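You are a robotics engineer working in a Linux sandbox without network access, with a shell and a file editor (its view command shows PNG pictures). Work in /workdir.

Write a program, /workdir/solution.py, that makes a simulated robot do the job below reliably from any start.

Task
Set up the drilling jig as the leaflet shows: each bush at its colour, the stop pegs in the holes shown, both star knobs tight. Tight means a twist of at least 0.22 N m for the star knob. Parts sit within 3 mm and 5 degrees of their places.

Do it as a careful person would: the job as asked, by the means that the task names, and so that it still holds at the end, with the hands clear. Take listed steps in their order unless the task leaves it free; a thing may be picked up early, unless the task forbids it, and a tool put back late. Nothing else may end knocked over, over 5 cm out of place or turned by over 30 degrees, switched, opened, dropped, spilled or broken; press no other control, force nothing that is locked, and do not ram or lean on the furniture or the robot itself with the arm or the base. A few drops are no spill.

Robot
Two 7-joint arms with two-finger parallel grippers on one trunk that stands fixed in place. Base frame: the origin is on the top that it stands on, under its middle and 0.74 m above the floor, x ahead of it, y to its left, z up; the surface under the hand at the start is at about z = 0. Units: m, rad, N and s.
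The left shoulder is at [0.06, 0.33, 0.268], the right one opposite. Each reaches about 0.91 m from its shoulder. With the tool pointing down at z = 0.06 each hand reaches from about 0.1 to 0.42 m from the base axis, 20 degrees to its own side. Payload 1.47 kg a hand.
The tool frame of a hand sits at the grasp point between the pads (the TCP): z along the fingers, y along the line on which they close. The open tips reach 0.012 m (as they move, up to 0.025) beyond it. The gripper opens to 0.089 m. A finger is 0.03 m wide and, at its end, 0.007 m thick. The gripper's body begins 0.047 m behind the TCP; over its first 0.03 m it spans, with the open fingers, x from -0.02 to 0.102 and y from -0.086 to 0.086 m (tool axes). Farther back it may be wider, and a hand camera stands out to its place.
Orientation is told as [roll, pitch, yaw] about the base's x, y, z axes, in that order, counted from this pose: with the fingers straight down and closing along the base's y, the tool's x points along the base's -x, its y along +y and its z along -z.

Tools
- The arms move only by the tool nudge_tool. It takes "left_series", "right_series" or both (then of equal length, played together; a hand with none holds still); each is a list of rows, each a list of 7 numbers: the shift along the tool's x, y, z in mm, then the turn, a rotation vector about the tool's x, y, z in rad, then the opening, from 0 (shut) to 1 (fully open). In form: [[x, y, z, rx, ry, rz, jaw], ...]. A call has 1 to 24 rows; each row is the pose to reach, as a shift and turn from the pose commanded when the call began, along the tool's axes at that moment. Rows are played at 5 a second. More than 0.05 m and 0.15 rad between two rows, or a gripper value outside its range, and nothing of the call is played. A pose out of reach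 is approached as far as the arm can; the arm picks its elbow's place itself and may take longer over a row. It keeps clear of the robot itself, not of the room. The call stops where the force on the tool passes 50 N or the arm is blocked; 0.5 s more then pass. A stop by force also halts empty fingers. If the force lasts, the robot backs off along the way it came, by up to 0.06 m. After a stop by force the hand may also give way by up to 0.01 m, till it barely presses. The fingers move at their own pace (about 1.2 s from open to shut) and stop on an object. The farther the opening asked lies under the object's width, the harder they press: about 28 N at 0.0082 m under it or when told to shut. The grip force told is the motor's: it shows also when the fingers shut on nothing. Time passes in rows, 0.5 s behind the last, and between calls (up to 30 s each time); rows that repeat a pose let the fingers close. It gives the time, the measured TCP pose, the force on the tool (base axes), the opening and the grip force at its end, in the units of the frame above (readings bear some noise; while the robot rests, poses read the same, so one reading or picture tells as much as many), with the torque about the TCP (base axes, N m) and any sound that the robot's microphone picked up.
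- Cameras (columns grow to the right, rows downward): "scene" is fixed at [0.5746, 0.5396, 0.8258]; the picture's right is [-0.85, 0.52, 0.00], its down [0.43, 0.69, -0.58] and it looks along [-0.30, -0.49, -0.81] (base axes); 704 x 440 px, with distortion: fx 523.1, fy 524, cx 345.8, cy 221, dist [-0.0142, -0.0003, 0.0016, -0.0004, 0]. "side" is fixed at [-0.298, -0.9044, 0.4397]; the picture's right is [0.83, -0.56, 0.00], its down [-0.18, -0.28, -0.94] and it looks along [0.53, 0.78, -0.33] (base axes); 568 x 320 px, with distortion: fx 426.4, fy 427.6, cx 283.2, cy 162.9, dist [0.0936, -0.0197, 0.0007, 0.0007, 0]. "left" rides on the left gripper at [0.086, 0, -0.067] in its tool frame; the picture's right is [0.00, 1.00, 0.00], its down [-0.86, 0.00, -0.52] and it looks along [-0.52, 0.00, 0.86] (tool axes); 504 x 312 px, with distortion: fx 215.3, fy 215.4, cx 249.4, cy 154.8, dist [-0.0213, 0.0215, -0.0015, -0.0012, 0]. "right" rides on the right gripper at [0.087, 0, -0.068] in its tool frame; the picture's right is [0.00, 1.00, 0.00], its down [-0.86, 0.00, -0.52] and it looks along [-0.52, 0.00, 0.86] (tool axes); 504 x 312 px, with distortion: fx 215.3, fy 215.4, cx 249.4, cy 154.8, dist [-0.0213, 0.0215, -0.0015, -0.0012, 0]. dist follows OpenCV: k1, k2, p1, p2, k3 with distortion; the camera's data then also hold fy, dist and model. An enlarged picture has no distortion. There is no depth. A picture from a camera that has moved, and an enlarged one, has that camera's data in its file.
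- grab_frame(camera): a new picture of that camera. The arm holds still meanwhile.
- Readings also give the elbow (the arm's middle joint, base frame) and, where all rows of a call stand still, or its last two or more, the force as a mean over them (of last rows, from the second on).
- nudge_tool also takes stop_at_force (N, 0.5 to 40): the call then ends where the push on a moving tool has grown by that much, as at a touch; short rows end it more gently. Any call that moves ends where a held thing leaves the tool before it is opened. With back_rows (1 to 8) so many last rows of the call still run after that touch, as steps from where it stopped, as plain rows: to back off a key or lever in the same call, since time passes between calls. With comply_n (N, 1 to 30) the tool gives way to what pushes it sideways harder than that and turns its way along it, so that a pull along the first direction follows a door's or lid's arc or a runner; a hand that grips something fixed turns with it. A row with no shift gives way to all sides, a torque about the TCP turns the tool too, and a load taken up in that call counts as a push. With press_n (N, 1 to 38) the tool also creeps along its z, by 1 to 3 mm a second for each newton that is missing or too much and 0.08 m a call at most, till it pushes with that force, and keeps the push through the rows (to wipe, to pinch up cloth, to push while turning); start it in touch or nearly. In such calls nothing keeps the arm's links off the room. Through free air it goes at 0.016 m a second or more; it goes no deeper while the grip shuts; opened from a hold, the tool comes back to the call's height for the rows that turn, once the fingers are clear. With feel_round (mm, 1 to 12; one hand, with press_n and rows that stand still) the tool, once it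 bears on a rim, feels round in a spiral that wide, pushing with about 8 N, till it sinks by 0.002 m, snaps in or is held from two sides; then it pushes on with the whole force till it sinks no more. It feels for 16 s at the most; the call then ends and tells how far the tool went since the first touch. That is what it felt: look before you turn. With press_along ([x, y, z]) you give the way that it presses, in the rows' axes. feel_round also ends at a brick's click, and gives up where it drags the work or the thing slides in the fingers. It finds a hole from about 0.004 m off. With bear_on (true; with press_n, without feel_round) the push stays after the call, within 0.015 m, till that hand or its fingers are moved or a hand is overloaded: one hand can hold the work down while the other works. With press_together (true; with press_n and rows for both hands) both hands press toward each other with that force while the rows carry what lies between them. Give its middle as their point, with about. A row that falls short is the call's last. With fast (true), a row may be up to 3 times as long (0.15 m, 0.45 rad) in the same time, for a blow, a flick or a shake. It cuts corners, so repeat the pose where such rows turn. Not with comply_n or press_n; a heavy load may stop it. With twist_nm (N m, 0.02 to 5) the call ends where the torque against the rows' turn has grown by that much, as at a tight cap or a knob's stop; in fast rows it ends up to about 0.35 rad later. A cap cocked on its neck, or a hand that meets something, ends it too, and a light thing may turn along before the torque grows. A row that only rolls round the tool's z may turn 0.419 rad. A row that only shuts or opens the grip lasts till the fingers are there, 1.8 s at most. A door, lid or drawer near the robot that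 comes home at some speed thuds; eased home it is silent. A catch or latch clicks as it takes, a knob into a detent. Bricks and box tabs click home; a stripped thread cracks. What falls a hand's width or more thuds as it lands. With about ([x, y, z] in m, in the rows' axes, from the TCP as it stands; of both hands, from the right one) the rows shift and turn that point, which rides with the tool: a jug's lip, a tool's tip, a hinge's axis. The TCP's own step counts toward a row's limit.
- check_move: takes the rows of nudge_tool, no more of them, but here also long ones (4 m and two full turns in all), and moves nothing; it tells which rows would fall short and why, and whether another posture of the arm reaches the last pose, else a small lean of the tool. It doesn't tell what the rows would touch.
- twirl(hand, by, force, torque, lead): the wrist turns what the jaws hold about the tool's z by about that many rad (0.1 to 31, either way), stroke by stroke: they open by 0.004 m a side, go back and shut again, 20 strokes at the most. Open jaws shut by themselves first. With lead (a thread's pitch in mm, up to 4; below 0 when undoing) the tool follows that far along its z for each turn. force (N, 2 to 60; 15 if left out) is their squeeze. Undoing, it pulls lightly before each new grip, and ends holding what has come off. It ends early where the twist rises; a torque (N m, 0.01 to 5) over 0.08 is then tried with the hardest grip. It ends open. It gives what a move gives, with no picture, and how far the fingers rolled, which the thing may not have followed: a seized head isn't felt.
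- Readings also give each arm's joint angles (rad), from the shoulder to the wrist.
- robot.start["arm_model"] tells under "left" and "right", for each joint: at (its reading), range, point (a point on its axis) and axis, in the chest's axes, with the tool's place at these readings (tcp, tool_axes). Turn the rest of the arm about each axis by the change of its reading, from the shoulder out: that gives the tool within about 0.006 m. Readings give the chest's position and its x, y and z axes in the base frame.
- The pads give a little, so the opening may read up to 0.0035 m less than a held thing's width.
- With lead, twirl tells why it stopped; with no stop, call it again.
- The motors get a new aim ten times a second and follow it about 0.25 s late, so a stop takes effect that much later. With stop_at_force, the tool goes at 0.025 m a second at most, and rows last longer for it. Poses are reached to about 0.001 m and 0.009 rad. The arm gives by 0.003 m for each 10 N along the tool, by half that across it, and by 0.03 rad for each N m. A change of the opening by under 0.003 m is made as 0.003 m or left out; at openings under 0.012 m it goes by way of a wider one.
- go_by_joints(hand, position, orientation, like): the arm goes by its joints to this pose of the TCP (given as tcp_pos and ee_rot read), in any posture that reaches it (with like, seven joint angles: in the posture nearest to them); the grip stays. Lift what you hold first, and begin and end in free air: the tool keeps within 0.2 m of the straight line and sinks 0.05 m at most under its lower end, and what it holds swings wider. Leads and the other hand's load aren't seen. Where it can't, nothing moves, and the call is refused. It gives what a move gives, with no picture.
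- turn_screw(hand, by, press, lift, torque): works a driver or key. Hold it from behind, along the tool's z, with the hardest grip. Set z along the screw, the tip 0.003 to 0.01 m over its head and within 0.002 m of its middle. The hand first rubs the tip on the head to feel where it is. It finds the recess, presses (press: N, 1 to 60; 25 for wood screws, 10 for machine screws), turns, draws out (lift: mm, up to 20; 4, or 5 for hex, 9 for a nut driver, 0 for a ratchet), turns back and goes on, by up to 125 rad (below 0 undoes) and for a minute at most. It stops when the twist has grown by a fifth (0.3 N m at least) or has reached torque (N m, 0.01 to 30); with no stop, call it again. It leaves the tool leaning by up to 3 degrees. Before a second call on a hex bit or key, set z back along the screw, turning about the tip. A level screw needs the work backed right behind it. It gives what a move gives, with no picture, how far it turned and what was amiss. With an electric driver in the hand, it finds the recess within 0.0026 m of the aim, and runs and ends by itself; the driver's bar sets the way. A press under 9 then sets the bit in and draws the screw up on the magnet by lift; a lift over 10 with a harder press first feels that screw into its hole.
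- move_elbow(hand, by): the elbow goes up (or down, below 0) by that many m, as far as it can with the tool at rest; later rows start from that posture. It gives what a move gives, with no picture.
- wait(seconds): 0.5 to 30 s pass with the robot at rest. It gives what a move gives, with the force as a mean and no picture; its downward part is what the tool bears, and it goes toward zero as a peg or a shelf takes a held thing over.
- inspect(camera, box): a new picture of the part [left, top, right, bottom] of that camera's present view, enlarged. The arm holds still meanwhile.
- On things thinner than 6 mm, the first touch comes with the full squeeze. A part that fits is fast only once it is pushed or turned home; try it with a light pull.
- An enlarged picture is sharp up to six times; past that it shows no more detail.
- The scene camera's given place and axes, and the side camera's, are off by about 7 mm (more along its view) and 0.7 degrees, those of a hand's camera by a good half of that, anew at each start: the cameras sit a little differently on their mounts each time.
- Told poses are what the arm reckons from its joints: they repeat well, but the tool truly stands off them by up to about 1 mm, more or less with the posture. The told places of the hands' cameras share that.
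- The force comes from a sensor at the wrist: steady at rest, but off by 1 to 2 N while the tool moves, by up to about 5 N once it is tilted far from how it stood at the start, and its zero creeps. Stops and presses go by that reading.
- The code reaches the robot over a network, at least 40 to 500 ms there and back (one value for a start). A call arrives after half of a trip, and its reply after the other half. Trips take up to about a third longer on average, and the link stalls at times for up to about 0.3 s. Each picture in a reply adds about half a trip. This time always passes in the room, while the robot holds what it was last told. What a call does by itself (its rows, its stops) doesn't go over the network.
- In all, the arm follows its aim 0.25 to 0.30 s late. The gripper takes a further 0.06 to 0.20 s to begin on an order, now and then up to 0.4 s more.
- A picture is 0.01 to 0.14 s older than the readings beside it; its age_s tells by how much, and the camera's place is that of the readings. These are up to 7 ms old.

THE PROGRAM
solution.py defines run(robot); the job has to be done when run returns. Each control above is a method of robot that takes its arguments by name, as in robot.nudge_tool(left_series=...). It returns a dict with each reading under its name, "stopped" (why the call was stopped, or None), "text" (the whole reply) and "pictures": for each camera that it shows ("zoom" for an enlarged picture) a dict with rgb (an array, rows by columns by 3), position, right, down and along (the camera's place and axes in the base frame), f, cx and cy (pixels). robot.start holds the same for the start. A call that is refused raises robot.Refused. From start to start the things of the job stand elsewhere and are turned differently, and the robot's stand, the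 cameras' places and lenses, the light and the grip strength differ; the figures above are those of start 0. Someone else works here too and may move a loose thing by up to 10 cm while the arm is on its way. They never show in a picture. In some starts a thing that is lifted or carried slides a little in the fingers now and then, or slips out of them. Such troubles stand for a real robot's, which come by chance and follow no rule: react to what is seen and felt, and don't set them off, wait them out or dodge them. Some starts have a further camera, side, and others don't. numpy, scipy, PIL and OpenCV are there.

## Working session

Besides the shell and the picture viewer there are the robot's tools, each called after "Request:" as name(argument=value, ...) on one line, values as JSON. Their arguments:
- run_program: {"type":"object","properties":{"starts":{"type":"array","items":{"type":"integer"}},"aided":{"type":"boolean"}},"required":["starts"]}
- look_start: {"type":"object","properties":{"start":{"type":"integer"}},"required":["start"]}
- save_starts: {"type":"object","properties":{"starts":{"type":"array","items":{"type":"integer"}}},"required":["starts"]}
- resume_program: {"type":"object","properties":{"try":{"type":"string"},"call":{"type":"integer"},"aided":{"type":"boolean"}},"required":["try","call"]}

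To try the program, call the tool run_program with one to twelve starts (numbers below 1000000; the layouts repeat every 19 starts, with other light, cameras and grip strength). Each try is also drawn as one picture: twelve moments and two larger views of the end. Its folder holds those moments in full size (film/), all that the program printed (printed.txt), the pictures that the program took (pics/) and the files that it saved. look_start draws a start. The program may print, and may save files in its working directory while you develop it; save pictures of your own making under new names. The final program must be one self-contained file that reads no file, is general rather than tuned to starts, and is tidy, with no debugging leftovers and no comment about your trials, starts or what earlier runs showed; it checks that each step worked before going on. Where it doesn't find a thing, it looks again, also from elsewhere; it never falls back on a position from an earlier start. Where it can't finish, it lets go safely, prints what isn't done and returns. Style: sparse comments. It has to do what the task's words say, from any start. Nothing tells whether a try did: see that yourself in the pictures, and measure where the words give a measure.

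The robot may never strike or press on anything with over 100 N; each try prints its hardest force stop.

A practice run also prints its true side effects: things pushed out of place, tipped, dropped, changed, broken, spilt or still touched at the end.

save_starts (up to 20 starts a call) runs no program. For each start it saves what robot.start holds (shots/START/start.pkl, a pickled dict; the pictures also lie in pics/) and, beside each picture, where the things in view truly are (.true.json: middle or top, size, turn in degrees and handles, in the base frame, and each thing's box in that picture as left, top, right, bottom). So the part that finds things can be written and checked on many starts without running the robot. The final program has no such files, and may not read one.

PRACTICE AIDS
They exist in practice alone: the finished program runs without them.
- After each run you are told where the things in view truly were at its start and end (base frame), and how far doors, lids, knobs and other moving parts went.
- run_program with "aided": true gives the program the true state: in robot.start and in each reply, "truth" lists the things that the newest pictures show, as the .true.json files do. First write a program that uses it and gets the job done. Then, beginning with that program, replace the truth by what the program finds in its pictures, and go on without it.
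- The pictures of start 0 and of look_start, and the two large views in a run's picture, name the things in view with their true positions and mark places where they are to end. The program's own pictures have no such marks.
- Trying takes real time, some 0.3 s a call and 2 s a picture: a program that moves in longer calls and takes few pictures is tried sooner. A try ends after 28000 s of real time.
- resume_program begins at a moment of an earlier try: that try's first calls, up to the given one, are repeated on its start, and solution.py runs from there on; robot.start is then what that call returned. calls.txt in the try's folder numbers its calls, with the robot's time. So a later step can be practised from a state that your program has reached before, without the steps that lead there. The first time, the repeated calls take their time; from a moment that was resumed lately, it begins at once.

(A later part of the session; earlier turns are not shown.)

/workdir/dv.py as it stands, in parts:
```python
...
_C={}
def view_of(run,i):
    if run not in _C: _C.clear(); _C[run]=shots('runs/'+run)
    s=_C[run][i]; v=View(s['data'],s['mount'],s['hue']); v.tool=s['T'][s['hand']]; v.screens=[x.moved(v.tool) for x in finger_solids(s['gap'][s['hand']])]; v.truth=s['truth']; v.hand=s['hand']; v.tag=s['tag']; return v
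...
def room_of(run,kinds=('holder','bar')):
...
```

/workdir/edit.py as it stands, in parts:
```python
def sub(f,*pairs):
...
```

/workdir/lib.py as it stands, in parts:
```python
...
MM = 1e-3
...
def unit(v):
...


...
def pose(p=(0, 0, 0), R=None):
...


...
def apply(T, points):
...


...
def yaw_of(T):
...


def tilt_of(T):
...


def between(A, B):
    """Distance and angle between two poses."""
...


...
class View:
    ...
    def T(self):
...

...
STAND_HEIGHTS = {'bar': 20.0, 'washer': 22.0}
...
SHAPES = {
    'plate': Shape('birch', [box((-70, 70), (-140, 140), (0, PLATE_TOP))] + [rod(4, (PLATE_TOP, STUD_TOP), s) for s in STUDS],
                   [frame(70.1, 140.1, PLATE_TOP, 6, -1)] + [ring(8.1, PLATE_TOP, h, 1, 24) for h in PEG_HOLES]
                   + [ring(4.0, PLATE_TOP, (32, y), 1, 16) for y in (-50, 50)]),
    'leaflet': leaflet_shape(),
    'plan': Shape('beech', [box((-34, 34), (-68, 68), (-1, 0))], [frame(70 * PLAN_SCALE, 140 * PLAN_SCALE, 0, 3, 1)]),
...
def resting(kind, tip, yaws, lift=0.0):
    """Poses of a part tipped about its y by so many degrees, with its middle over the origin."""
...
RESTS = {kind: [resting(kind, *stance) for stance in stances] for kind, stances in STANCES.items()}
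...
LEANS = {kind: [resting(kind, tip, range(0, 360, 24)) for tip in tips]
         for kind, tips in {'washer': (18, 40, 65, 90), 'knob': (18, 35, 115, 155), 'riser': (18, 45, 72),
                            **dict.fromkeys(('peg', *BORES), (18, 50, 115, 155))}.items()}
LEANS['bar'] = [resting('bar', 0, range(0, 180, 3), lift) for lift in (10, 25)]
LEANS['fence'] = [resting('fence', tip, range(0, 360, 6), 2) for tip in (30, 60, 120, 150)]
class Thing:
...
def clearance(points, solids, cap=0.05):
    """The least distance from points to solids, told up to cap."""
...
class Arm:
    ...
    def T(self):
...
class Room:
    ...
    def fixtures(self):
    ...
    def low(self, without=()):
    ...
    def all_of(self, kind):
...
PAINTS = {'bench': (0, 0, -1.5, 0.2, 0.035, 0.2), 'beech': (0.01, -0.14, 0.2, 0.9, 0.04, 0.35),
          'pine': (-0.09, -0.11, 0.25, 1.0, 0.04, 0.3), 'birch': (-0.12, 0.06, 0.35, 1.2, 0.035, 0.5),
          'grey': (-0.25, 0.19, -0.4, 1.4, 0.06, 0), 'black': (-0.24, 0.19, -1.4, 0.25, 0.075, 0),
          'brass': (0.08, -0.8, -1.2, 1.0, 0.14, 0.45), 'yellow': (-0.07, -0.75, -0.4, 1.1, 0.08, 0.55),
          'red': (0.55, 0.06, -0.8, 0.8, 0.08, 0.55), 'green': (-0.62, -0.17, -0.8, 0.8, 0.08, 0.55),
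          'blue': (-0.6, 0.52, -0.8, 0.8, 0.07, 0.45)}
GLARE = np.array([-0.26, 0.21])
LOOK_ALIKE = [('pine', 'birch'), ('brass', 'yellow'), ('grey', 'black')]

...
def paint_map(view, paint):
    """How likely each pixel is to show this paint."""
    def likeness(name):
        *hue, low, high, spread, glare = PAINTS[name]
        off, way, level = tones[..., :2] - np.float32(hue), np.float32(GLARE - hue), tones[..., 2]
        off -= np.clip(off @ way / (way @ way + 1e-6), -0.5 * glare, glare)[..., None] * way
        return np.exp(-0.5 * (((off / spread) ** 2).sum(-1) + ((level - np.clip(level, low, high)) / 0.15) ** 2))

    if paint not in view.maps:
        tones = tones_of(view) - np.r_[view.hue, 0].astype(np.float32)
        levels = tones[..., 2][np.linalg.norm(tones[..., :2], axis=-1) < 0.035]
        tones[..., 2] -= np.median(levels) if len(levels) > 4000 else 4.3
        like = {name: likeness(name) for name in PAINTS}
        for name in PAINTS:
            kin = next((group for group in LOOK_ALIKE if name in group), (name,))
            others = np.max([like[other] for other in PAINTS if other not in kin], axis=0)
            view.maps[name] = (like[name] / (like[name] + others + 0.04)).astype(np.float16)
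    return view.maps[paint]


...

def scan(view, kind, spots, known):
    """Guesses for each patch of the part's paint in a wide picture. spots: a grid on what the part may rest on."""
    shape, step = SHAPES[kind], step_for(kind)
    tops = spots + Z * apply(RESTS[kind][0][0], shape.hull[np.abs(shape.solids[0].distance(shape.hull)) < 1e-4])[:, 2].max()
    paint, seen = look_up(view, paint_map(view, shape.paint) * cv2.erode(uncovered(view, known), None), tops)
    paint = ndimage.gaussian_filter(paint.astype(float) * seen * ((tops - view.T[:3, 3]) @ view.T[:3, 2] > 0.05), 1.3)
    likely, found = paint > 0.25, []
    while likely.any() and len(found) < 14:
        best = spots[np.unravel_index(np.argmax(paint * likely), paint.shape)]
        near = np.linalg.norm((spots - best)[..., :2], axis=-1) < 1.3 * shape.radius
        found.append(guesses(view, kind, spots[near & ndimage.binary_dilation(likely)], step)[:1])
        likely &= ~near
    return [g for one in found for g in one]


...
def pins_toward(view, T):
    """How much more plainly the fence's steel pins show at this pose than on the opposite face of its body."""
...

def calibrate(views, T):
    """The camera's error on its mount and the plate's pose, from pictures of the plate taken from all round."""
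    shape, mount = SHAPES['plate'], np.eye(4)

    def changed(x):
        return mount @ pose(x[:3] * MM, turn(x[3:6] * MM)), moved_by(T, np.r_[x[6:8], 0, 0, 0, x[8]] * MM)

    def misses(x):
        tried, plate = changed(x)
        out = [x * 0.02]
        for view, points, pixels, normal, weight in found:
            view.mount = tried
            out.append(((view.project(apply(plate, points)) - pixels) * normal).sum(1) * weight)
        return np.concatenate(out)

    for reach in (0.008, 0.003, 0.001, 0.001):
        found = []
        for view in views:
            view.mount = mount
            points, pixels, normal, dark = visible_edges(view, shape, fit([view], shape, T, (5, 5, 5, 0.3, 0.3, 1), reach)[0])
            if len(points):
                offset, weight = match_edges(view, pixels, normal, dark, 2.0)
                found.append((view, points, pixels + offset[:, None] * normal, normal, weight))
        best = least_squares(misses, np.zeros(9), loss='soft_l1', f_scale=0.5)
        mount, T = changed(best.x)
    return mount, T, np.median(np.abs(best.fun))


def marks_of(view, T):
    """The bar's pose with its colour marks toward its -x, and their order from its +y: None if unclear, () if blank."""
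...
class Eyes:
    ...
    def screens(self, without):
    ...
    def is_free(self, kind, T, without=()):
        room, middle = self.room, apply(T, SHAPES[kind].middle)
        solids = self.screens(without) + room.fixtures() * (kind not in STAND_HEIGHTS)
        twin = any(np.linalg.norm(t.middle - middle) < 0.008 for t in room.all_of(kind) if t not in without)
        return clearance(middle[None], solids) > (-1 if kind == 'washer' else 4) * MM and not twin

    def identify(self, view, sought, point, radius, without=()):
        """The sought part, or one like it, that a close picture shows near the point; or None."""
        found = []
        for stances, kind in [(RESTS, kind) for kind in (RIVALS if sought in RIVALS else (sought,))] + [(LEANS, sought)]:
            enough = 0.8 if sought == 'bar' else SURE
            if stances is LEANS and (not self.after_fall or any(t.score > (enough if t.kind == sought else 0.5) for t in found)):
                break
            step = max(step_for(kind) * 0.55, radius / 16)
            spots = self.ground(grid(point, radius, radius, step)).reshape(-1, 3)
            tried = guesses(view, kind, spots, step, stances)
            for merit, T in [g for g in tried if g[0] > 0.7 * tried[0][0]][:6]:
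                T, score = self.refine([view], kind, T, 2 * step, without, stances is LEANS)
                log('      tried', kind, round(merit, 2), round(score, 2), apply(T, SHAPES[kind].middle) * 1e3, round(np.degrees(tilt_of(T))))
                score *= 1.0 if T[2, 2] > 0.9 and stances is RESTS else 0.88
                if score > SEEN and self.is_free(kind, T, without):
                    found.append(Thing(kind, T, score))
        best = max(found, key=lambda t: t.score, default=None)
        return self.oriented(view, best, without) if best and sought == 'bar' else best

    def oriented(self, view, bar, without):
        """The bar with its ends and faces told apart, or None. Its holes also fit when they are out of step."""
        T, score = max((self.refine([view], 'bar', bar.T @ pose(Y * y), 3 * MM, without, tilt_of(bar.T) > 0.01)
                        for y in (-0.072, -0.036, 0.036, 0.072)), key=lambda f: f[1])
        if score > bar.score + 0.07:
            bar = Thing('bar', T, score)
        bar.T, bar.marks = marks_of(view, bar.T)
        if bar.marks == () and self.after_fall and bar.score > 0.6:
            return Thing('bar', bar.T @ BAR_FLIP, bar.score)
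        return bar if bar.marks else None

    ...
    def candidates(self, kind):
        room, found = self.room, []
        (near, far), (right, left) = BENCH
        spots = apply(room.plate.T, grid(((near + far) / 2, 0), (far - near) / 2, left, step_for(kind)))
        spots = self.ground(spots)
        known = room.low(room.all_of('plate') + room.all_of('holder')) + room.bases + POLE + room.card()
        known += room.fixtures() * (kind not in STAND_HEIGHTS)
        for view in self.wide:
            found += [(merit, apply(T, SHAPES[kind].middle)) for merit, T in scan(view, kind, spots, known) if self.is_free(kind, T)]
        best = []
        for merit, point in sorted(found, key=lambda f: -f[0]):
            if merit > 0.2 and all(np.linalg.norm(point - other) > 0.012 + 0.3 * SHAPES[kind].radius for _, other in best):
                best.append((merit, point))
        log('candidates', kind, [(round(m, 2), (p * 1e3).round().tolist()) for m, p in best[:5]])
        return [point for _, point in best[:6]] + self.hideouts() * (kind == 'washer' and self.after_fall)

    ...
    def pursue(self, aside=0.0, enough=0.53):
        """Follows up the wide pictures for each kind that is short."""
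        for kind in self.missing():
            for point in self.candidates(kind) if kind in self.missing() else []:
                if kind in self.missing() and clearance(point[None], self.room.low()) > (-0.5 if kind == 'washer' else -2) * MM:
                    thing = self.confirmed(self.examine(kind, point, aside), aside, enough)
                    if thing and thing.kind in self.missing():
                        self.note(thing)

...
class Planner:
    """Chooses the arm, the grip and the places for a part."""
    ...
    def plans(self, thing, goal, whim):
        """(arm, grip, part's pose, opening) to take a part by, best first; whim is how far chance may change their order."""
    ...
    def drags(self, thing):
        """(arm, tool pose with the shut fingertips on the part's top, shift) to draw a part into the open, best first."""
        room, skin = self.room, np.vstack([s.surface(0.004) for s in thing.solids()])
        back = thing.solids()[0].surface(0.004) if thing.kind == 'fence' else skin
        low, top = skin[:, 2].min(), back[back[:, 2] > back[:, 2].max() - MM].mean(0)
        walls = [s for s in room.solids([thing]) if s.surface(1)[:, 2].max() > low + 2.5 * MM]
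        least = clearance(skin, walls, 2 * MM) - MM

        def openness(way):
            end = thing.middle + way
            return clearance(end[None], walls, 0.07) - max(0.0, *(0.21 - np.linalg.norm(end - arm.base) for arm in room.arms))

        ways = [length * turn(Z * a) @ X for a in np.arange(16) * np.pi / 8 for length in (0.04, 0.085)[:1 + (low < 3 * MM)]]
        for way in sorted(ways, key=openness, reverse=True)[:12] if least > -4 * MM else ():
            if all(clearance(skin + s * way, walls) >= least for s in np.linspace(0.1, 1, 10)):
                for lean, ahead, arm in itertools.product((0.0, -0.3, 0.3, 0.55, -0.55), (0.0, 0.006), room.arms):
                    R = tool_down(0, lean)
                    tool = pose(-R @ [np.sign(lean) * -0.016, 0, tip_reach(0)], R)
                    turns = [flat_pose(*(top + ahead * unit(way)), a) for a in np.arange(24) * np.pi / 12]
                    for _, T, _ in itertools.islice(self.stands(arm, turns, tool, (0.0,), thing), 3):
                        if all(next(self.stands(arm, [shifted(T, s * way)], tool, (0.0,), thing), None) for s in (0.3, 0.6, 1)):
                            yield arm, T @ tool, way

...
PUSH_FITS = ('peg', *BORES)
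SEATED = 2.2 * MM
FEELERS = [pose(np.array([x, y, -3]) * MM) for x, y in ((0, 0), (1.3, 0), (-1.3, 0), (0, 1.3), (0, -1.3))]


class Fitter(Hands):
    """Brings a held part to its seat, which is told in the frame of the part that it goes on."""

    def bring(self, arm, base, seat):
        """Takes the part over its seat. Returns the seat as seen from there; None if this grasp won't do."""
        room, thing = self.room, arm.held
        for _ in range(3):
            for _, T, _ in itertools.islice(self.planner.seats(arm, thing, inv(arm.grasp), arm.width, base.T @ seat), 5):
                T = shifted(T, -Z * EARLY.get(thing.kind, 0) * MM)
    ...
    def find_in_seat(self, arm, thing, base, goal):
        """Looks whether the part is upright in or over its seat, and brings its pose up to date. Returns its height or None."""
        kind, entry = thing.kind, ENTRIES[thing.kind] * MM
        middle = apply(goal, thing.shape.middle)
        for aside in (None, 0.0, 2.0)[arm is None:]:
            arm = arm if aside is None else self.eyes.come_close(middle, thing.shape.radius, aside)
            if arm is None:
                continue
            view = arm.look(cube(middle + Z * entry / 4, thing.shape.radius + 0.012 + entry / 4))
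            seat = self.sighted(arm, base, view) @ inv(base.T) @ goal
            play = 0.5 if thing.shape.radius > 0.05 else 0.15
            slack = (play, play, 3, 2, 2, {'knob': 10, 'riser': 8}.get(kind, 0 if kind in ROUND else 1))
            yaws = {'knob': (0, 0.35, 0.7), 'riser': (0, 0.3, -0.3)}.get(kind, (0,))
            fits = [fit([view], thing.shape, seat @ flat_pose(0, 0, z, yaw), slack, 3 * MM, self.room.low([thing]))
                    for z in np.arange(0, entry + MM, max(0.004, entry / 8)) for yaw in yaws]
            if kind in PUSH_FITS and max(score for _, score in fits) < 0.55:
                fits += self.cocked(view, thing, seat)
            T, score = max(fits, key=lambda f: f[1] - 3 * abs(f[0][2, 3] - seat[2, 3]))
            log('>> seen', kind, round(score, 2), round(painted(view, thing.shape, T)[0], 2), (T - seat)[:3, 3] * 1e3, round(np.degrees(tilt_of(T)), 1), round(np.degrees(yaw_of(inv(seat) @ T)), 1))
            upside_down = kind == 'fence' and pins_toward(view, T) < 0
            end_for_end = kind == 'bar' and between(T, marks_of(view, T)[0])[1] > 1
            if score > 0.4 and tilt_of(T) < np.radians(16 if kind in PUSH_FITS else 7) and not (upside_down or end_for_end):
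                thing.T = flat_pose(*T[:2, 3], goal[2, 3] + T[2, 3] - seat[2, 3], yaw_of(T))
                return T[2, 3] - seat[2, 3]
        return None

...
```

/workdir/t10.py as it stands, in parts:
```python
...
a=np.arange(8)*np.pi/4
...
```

```bash
cd /workdir && cat t31.py; cat > ed.py <<'E'
from edit import sub
sub('src/32_find.py',
"GLARE = np.array([-0.26, 0.21])\n","SHADED_BEECH = (0.05, -0.165, -0.55, 0.2, 0.037, 0)\nGLARE = np.array([-0.26, 0.21])\n",
"""    def likeness(name):
        *hue, low, high, spread, glare = PAINTS[name]
""","""    def likeness(figures):
        *hue, low, high, spread, glare = figures
""",
"""        like = {name: likeness(name) for name in PAINTS}
""","""        like = {name: likeness(figures) for name, figures in PAINTS.items()}
        like['beech'] = np.maximum(like['beech'], likeness(SHADED_BEECH))
""",
"def scan(view, kind, spots, known):","def scan(view, kind, spots, known, stances=RESTS):",
"spots[near & ndimage.binary_dilation(likely)], step)[:1])","spots[near & ndimage.binary_dilation(likely)], step, stances)[:1])")
sub('src/14_parts.py',
"LEANS['bar'] = [resting('bar', 0, range(0, 180, 3), lift) for lift in (10, 25)]",
"LEANS['bar'] = [resting('bar', tip, range(0, 360 if tip else 180, 3), lift) for tip, lift in ((0, 10), (0, 32), (40, 5), (90, 5))]")
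sub('src/40_eyes.py',
"""        solids = self.screens(without) + room.fixtures() * (kind not in STAND_HEIGHTS)
""","""        solids = stout(self.screens(without)) + room.fixtures() * (kind not in STAND_HEIGHTS)
""",
"""def calibrate(views, T):""",'''def stout(solids):
    """Without the studs and pins, which other parts may sit on."""
    return [s for s in solids if not s.round or s.half[0] > 4.5 * MM]


def calibrate(views, T):''',
"clearance(point[None], self.room.low()) >","clearance(point[None], stout(self.room.low())) >",
"""        bar.T, bar.marks = marks_of(view, bar.T)
""","""        bar.T, bar.marks = marks_of(view, bar.T)
        if tilt_of(bar.T) > 1:
            return bar if bar.score > 0.5 else None
""",
"""        for view in self.wide:
            found += [(merit, apply(T, SHAPES[kind].middle)) for merit, T in scan(view, kind, spots, known) if self.is_free(kind, T)]
""","""        for view, stances in itertools.product(self.wide, [RESTS] + [LEANS] * (kind == 'bar' and self.after_fall)):
            found += [(merit, apply(T, SHAPES[kind].middle)) for merit, T in scan(view, kind, spots, known, stances)
                      if self.is_free(kind, T)]
""")
sub('src/50_grips.py',
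"""        for way in sorted(ways, key=openness""",
"""        if thing.kind == 'bar' and tilt_of(thing.T) > 1 and thing.T[2, 2] > -0.5:
            ways = [side * 0.035 * unit(thing.T[:3, 2] * [1, 1, 0]) for side in (-1, 1)]
        for way in sorted(ways, key=openness""")
sub('src/54_fitter.py',
"'riser': (0, 0.3, -0.3)}","'riser': (0, 0.31, -0.31, 0.63, -0.63)}",
"""            upside_down = kind == 'fence' and pins_toward(view, T) < 0
            end_for_end = kind == 'bar' and between(T, marks_of(view, T)[0])[1] > 1
            if score > 0.4 and tilt_of(T) < np.radians(16 if kind in PUSH_FITS else 7) and not (upside_down or end_for_end):
""","""            if score > PLAIN.get(kind, 0.4) and tilt_of(T) < np.radians(16 if kind in PUSH_FITS else 7) and right_way(view, kind, T):
""",
"SEATED = 2.2 * MM\n","SEATED = 2.2 * MM\nPLAIN = {'fence': 0.6, 'riser': 0.55, 'bar': 0.62, 'knob': 0.5}\n",
"""class Fitter(Hands):""",'''def right_way(view, kind, T):
    """Whether the fence has its pins down, or the bar its marks toward the robot."""
    if kind == 'bar':
        marked, marks = marks_of(view, T)
        return bool(marks) and between(T, marked)[1] < 1
    return kind != 'fence' or pins_toward(view, T) >= 0


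class Fitter(Hands):''')
E
python3 ed.py; cp lib.py tmp/lib_old.py; ./mk exp/trace.py; cat > t52.py <<'E'
from dv import *
import time
lib.log=print
run='027_start243'; room,E=room_of(run,None); P=room.plate.T
room.things=[t for t in room.things if t.kind not in ('bar','riser')]; E.after_fall=True
room.things+=[Thing('riser',P@pose((.01,y,.018))) for y in (-.1,.1)]
for i in (79,80,82,86):
    E.wide=[view_of(run,i)]; t0=time.time(); c=E.candidates('bar'); print(time.time()-t0)
for i in (79,80,82,86):
    t0=time.time(); t=E.identify(view_of(run,i),'bar',np.array([.313,-.05,.03]),.032); print(i,t and (t.score,t.middle*1e3,np.degrees(tilt_of(t.T))),time.time()-t0)
    if t: keep=t
room.things.append(keep); Pl=Planner(room); Pl.plans(keep,P@pose((.01,0,.048)),0)
print([(a.side,at[:3,3]*1e3,w*1e3) for a,at,w in itertools.islice(Pl.drags(keep),3)])
run='027_start228'; room,E=room_of(run,None); P=room.plate.T
room.things=[t for t in room.things if t.kind not in ('bar','riser')]; E.after_fall=True
room.things+=[Thing('riser',P@pose((.01,y,.018))) for y in (-.1,)]
for i in (89,93):
    E.wide=[view_of(run,i)]; c=E.candidates('riser')
for i in (82,83,86):
    t=E.identify(view_of(run,i),'riser',np.array([.316,.1,.033]),.025); print(i,t and (t.score,t.T[:3,3]*1e3,np.degrees(yaw_of(t.T))))
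E
python3 t52.py
```

```text
from dv import *
import dv
for run in sys.argv[1:]:
    room,E=room_of(run); view_of(run,0); S=dv._C[run]; out=[]
    stock=[int(l.split()[3]) for l in open(f'runs/{run}/log.txt').read().split('STOCK')[0].split('\n') if 'picture' in l][-1]
    for i,s in enumerate(S):
        if not s['tag'].endswith('examine') or s['data']['f']/215.3<2.2 or (i>stock and run!='021_start147'): continue
        v=view_of(run,i); p=v.on_level(np.array([v.width/2,v.height/2]),0.015)
        t=E.identify(v,'washer',p,0.022)
        if t:
            c=[(np.linalg.norm(apply(t.T,[0,0,TNAMES[x['name']][1]*MM])-x['centre']),x['tilt']) for x in v.truth if TNAMES.get(x['name'],(0,))[0]==t.kind]
            d,tl=min(c,default=(9,0)); out.append(f"{i}:{t.kind} {t.score:.2f}"+(f' t{np.degrees(tilt_of(t.T)):.0f}' if tilt_of(t.T)>0.1 else '')+(f' BAD({d*1e3:.0f})' if d>0.003 or abs(tl-np.degrees(tilt_of(t.T)))>10 else ''))
    print(run,' | '.join(out),flush=True)
2401 solution.py
FOUND holder 0.89 [ 422.52 -376.89   11.  ] tilt 0 yaw 0
FOUND bar 0.92 [374.43 198.92  27.  ] tilt 0 yaw 8
FOUND washer 0.84 [293.33 301.51  23.25] tilt 0 yaw 0
FOUND washer 0.91 [292.28 253.49  23.25] tilt 0 yaw 0
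FOUND fence 0.87 [ 192.64 -276.57   25.06] tilt 0 yaw 43
FOUND riser 0.83 [454.19  60.24  15.  ] tilt 0 yaw 35
FOUND riser 0.81 [118.31 220.39  15.  ] tilt 0 yaw 57
FOUND knob 0.78 [ 291.75 -312.29   18.5 ] tilt 0 yaw 14
FOUND knob 0.89 [ 216.16 -107.5    18.5 ] tilt 0 yaw 39
FOUND red 0.9 [ 347.37 -309.12   20.2 ] tilt 0 yaw 0
FOUND yellow 0.88 [ 463.46 -175.12   20.2 ] tilt 0 yaw 0
FOUND green 0.89 [ 397.83 -397.36   28.7 ] tilt 0 yaw 0
FOUND blue 0.81 [488.89 -99.38  20.2 ] tilt 0 yaw 0
FOUND peg 0.76 [ 233.7  -490.05   22.95] tilt 0 yaw 0
FOUND peg 0.74 [ 266.79 -436.99   22.95] tilt 0 yaw 0
candidates bar [(0.76, [311.0, -51.0, 35.0])]
0.6536626815795898
candidates bar [(0.84, [311.0, -59.0, 35.0]), (0.58, [311.0, -155.0, 35.0])]
0.875565767288208
candidates bar [(0.54, [303.0, -11.0, 34.0])]
0.7545797824859619
candidates bar [(0.47, [303.0, -67.0, 35.0])]
0.5546526908874512
      tried bar 0.32 0.37 [306.81 -55.82  25.  ] 0
      tried bar 0.31 0.34 [307.95 -61.82  31.12] 0
      tried bar 0.3 0.34 [306.73 -35.08  25.  ] 0
      tried bar 0.28 0.34 [308.18 -38.61  32.67] 0
      tried bar 0.75 0.83 [310.21 -62.27  35.17] 97
      tried bar 0.74 0.81 [310.22 -51.02  35.04] 83
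marks ('yellow', 'blue', 'green', 'red') 0.01 0.0
79 (0.7335469425971751, array([310.21, -62.27,  35.17]), 97.09665765808691) 1.1208992004394531
      tried bar 0.37 0.38 [306.16 -61.93  31.62] 0
      tried bar 0.36 0.43 [305.12 -64.56  25.  ] 0
      tried bar 0.32 0.42 [305.14 -66.16  25.  ] 0
      tried bar 0.31 0.39 [306.37 -65.57  32.89] 0
      tried bar 0.8 0.87 [309.66 -51.19  35.14] 84
      tried bar 0.78 0.89 [309.59 -60.15  35.13] 96
marks ('yellow', 'blue', 'green', 'red') 0.0 0.0
80 (0.7844092237519584, array([309.59, -60.15,  35.13]), 96.09113035522793) 1.1542620658874512
      tried bar 0.39 0.31 [318.94 -37.5   37.97] 0
      tried bar 0.37 0.42 [311.85 -41.99  25.  ] 0
      tried bar 0.37 0.44 [311.9  -47.36  25.  ] 0
      tried bar 0.36 0.32 [318.06 -39.16  36.32] 0
      tried bar 0.5 0.42 [311.24 -44.77  33.  ] 91
      tried bar 0.5 0.42 [311.3  -44.73  33.13] 89
      tried bar 0.47 0.34 [308.83 -25.6   33.31] 42
      tried bar 0.39 0.51 [309.49 -46.5   33.49] 55
      tried bar 0.38 0.4 [314.08 -39.27  29.2 ] 4
      tried bar 0.37 0.42 [323.45 -31.43  48.1 ] 10
marks ('yellow', 'blue', 'green', 'red') 0.02 0.0
82 None 1.2749130725860596
      tried bar 0.34 0.44 [311.45 -39.95  25.  ] 0
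      tried bar 0.33 0.41 [313.43 -43.12  29.26] 0
      tried bar 0.33 0.45 [311.47 -40.64  25.  ] 0
      tried bar 0.32 0.3 [302.12 -58.24  25.  ] 0
      tried bar 0.43 0.35 [309.39 -58.3   35.49] 42
      tried bar 0.42 0.52 [305.73 -57.57  34.79] 81
      tried bar 0.41 0.53 [305.72 -57.59  35.24] 100
      tried bar 0.36 0.42 [312.96 -58.98  33.3 ] 37
      tried bar 0.34 0.41 [310.7  -69.2   23.34] 3
      tried bar 0.32 0.42 [312.13 -41.91  26.32] 1
marks ('blue', 'yellow', 'green', 'red') 0.0 0.0
86 None 1.2828335762023926
plans bar 0 
[('left', array([308.13, -60.13,  78.76]), array([-35.  ,   0.19,   0.  ])), ('left', array([308.13, -60.13,  78.76]), array([-35.  ,   0.19,   0.  ])), ('left', array([308.13, -60.13,  78.76]), array([-35.  ,   0.19,   0.  ]))]
FOUND holder 0.83 [ 381.78 -289.06   11.  ] tilt 0 yaw 2
FOUND bar 0.85 [394.2  265.88  27.  ] tilt 0 yaw -10
FOUND washer 0.9 [187.31 375.35  23.25] tilt 0 yaw 0
FOUND washer 0.88 [173.24 329.18  23.25] tilt 0 yaw 0
FOUND fence 0.68 [ 354.65 -446.16   25.25] tilt 0 yaw 87
FOUND riser 0.83 [127.76 -21.69  15.  ] tilt 0 yaw 25
FOUND riser 0.72 [ 78.49 207.91  15.  ] tilt 0 yaw 14
FOUND knob 0.79 [ 222.73 -307.78   18.5 ] tilt 0 yaw 12
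FOUND knob 0.82 [ 103.47 -228.31   18.5 ] tilt 0 yaw 15
FOUND red 0.81 [ 356.61 -270.35   28.7 ] tilt 0 yaw 0
FOUND yellow 0.85 [415.73 -90.07  20.2 ] tilt 0 yaw 0
FOUND green 0.85 [ 358.49 -310.52   28.7 ] tilt 0 yaw 0
FOUND blue 0.85 [ 255.15 -223.1    20.2 ] tilt 0 yaw 0
FOUND peg 0.79 [ 202.95 -427.63   22.95] tilt 0 yaw 0
FOUND peg 0.8 [ 278.45 -364.87   22.95] tilt 0 yaw 0
candidates riser [(0.46, [315.0, 101.0, 26.0]), (0.34, [351.0, -214.0, 33.0]), (0.34, [348.0, -190.0, 33.0])]
candidates riser [(0.29, [315.0, 98.0, 26.0]), (0.26, [405.0, -307.0, 30.0]), (0.25, [405.0, -337.0, 33.0]), (0.2, [402.0, -214.0, 30.0])]
      tried riser 0.41 0.78 [315.82  99.83  33.  ] 0
      tried riser 0.33 0.29 [319.89  97.17  36.  ] 90
      tried riser 0.33 0.48 [318.75 100.26  36.  ] 90
82 (0.7795593905239085, array([315.82,  99.83,  18.  ]), 49.46874661868073)
      tried riser 0.41 0.84 [315.84  99.84  33.  ] 0
      tried riser 0.39 0.55 [315.29 103.1   36.  ] 90
      tried riser 0.37 0.35 [319.55 103.39  36.  ] 90
83 (0.8398313073955367, array([315.84,  99.84,  18.  ]), 49.41762102119922)
      tried riser 0.32 0.57 [314.82  99.71  31.58] 0
      tried riser 0.31 0.21 [322.73  91.79  36.  ] 90
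      tried riser 0.28 0.27 [321.25  99.01  36.  ] 90
      tried riser 0.24 0.13 [317.91 101.19  33.  ] 0
      tried riser 0.32 0.56 [314.76  99.69  31.54] 0
      tried riser 0.3 0.55 [314.72  99.73  31.5 ] 1
      tried riser 0.3 0.25 [319.24 100.36  34.8 ] 74
      tried riser 0.27 0.21 [318.16  97.88  32.12] 74
      tried riser 0.27 0.22 [312.52 102.37  34.18] 46
      tried riser 0.26 0.18 [323.11  94.74  34.45] 45
86 (0.572331477532849, array([314.82,  99.71,  16.58]), 49.73293255529961)
```

```bash
cd /workdir && cat > ed.py <<'E'
from edit import sub
sub('src/40_eyes.py',"2 * step, without, stances is LEANS)","2 * step, without, stances is LEANS and abs(T[2, 2]) > 0.01)")
E
python3 ed.py; ./mk exp/trace.py; cat > t52.py <<'E'
from dv import *
import time
for run,idx,p in (('027_start243',(79,80),[.313,-.05,.03]),('027_start238',(60,61,62),[.36,.15,.04])):
    lib.log=lambda *a:None
    room,E=room_of(run,None); P=room.plate.T; lib.log=print
    room.things=[t for t in room.things if t.kind not in ('bar','riser')]; E.after_fall=True
    room.things+=[Thing('riser',P@pose((.01,y,.018))) for y in (-.1,.1)]
    for i in idx:
        E.wide=[view_of(run,i)]; c=E.candidates('bar')
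        t0=time.time(); t=E.identify(view_of(run,i),'bar',np.array(p),.032); print(i,t and (t.score,t.middle*1e3,np.degrees(tilt_of(t.T)),np.degrees(yaw_of(t.T))),time.time()-t0)
        if t: keep=t
    room.things.append(keep); Pl=Planner(room); Pl.plans(keep,P@pose((.01,0,.048)),0)
    print([(a.side,at[:3,3]*1e3,w*1e3) for a,at,w in itertools.islice(Pl.drags(keep),1)])
E
python3 t52.py; cat > t53.py <<'E'
# wide-scan regression: rank of the true place among the candidates for beech parts
from dv import *
import dv,glob
for run in sorted(glob.glob('runs/02[467]_*'))[::2]:
    run=run[5:]; room,E=room_of(run,('holder','bar','washer')); full,_=room_of(run,None); view_of(run,0); S=dv._C[run]
    idx=[i for i in range(len(S)) if S[i]['tag']=='glance.overview'][:8]
    E.wide=[view_of(run,i) for i in idx]; out=[]
    for k in ('fence','riser'):
        c=E.candidates(k)
        out.append((k,[next((n for n,p in enumerate(c) if np.linalg.norm((p-t.middle)[:2])<0.02),None) for t in full.all_of(k)],len(c)))
        room.things+=full.all_of(k)
    print(run,out,flush=True)
E
python3 t53.py > tmp/new.txt & mkdir -p tmp/o && cp tmp/lib_old.py tmp/o/lib.py && cp t53.py dv.py seq.py sheet.py tmp/o/ && PYTHONPATH=tmp/o python3 tmp/o/t53.py > tmp/old.txt; wait; paste tmp/old.txt tmp/new.txt
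```

```text
2401 solution.py
candidates bar [(0.76, [311.0, -51.0, 35.0])]
      tried bar 0.32 0.37 [306.81 -55.82  25.  ] 0
      tried bar 0.31 0.34 [307.95 -61.82  31.12] 0
      tried bar 0.3 0.34 [306.73 -35.08  25.  ] 0
      tried bar 0.28 0.34 [308.18 -38.61  32.67] 0
      tried bar 0.75 0.95 [310.51 -63.87  37.7 ] 97
      tried bar 0.74 0.9 [310.55 -52.64  37.7 ] 83
marks ('yellow', 'blue', 'green', 'red') 0.01 0.0
79 (0.838043112365492, array([310.51, -63.87,  37.7 ]), 97.13045456124541, 179.8050217638814) 1.211195945739746
candidates bar [(0.84, [311.0, -59.0, 35.0]), (0.58, [311.0, -155.0, 35.0])]
      tried bar 0.37 0.38 [306.16 -61.93  31.62] 0
      tried bar 0.36 0.43 [305.12 -64.56  25.  ] 0
      tried bar 0.32 0.42 [305.14 -66.16  25.  ] 0
      tried bar 0.31 0.39 [306.37 -65.57  32.89] 0
      tried bar 0.8 0.97 [309.92 -50.87  37.61] 84
      tried bar 0.78 0.99 [309.86 -59.01  37.62] 96
marks ('red', 'green', 'blue', 'yellow') 0.0 0.0
80 (0.8690526631500515, array([309.86, -59.01,  37.62]), 96.14372907173886, 179.8279522803658) 1.232151746749878
plans bar 0 
[('left', array([308.41, -59.  ,  81.24]), array([-35.  ,   0.19,   0.  ]))]
candidates bar [(0.64, [359.0, 141.0, 38.0]), (0.5, [383.0, 197.0, 35.0]), (0.45, [479.0, 757.0, 23.0]), (0.4, [-25.0, 549.0, 23.0])]
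      tried bar 0.6 0.83 [363.17 139.21  54.33] 0
      tried bar 0.52 0.58 [357.37 163.18  25.  ] 0
marks ('red', 'yellow', 'green', 'blue') 0.96 0.48
60 (0.826361414253372, array([363.17, 139.21,  54.33]), 0.0, -13.988069137727244) 0.5546293258666992
candidates bar [(0.48, [367.0, 141.0, 50.0]), (0.46, [703.0, 566.0, 23.0]), (0.43, [704.0, -290.0, 23.0]), (0.22, [407.0, 253.0, 34.0])]
      tried bar 0.53 0.81 [362.68 139.11  55.42] 0
      tried bar 0.45 0.41 [370.98 116.85  25.  ] 0
marks ('red', 'yellow', 'green', 'blue') 0.96 0.48
61 (0.8124861022748522, array([362.68, 139.11,  55.42]), 0.0, -13.994047529385599) 0.5245466232299805
candidates bar [(0.65, [359.0, 141.0, 38.0]), (0.53, [375.0, 189.0, 50.0]), (0.45, [495.0, 749.0, 23.0]), (0.4, [-17.0, 557.0, 23.0]), (0.25, [567.0, 765.0, 7.0])]
      tried bar 0.61 0.83 [363.38 138.62  54.49] 0
      tried bar 0.52 0.59 [357.95 160.76  25.  ] 0
marks ('red', 'yellow', 'green', 'blue') 0.96 0.48
62 (0.8271059922634523, array([363.38, 138.62,  54.49]), 0.0, -14.04115101377286) 0.5685853958129883
plans bar 9 0.03 l g0.00 lean0.00 gap52 r0.359 tw-1.3 | 0.21 l g0.00 lean0.00 gap52 r0.359 tw1.9 | 0.46 r g0.00 lean0.00 gap52 r0.558 tw0.3
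[]
	024_start171 [('fence', [0], 6), ('riser', [0, 1], 6)]
	024_start176 [('fence', [0], 6), ('riser', [0, 1], 6)]
	024_start180 [('fence', [0], 6), ('riser', [0, 1], 6)]
	024_start188 [('fence', [], 6), ('riser', [0, 1], 6)]
	026_start191 [('fence', [], 6), ('riser', [0, 1], 6)]
	026_start201 [('fence', [0], 6), ('riser', [0, 1], 6)]
	026_start210 [('fence', [], 6), ('riser', [0, 1], 6)]
	026_start218 [('fence', [0], 6), ('riser', [0, 1], 6)]
	027_start228 [('fence', [0], 6), ('riser', [0, 1], 6)]
	027_start234 [('fence', [0], 6), ('riser', [1, 0], 6)]
	027_start240 [('fence', [0], 6), ('riser', [0, 1], 6)]Traceback (most recent call last):
  File "/workdir/tmp/o/t53.py", line 2, in <module>
    from dv import *
  File "/workdir/tmp/o/dv.py", line 1, in <module>
    from lib import *
  File "/workdir/tmp/o/lib.py", line 5, in <module>
    import cv2
ModuleNotFoundError: No module named 'cv2'
```

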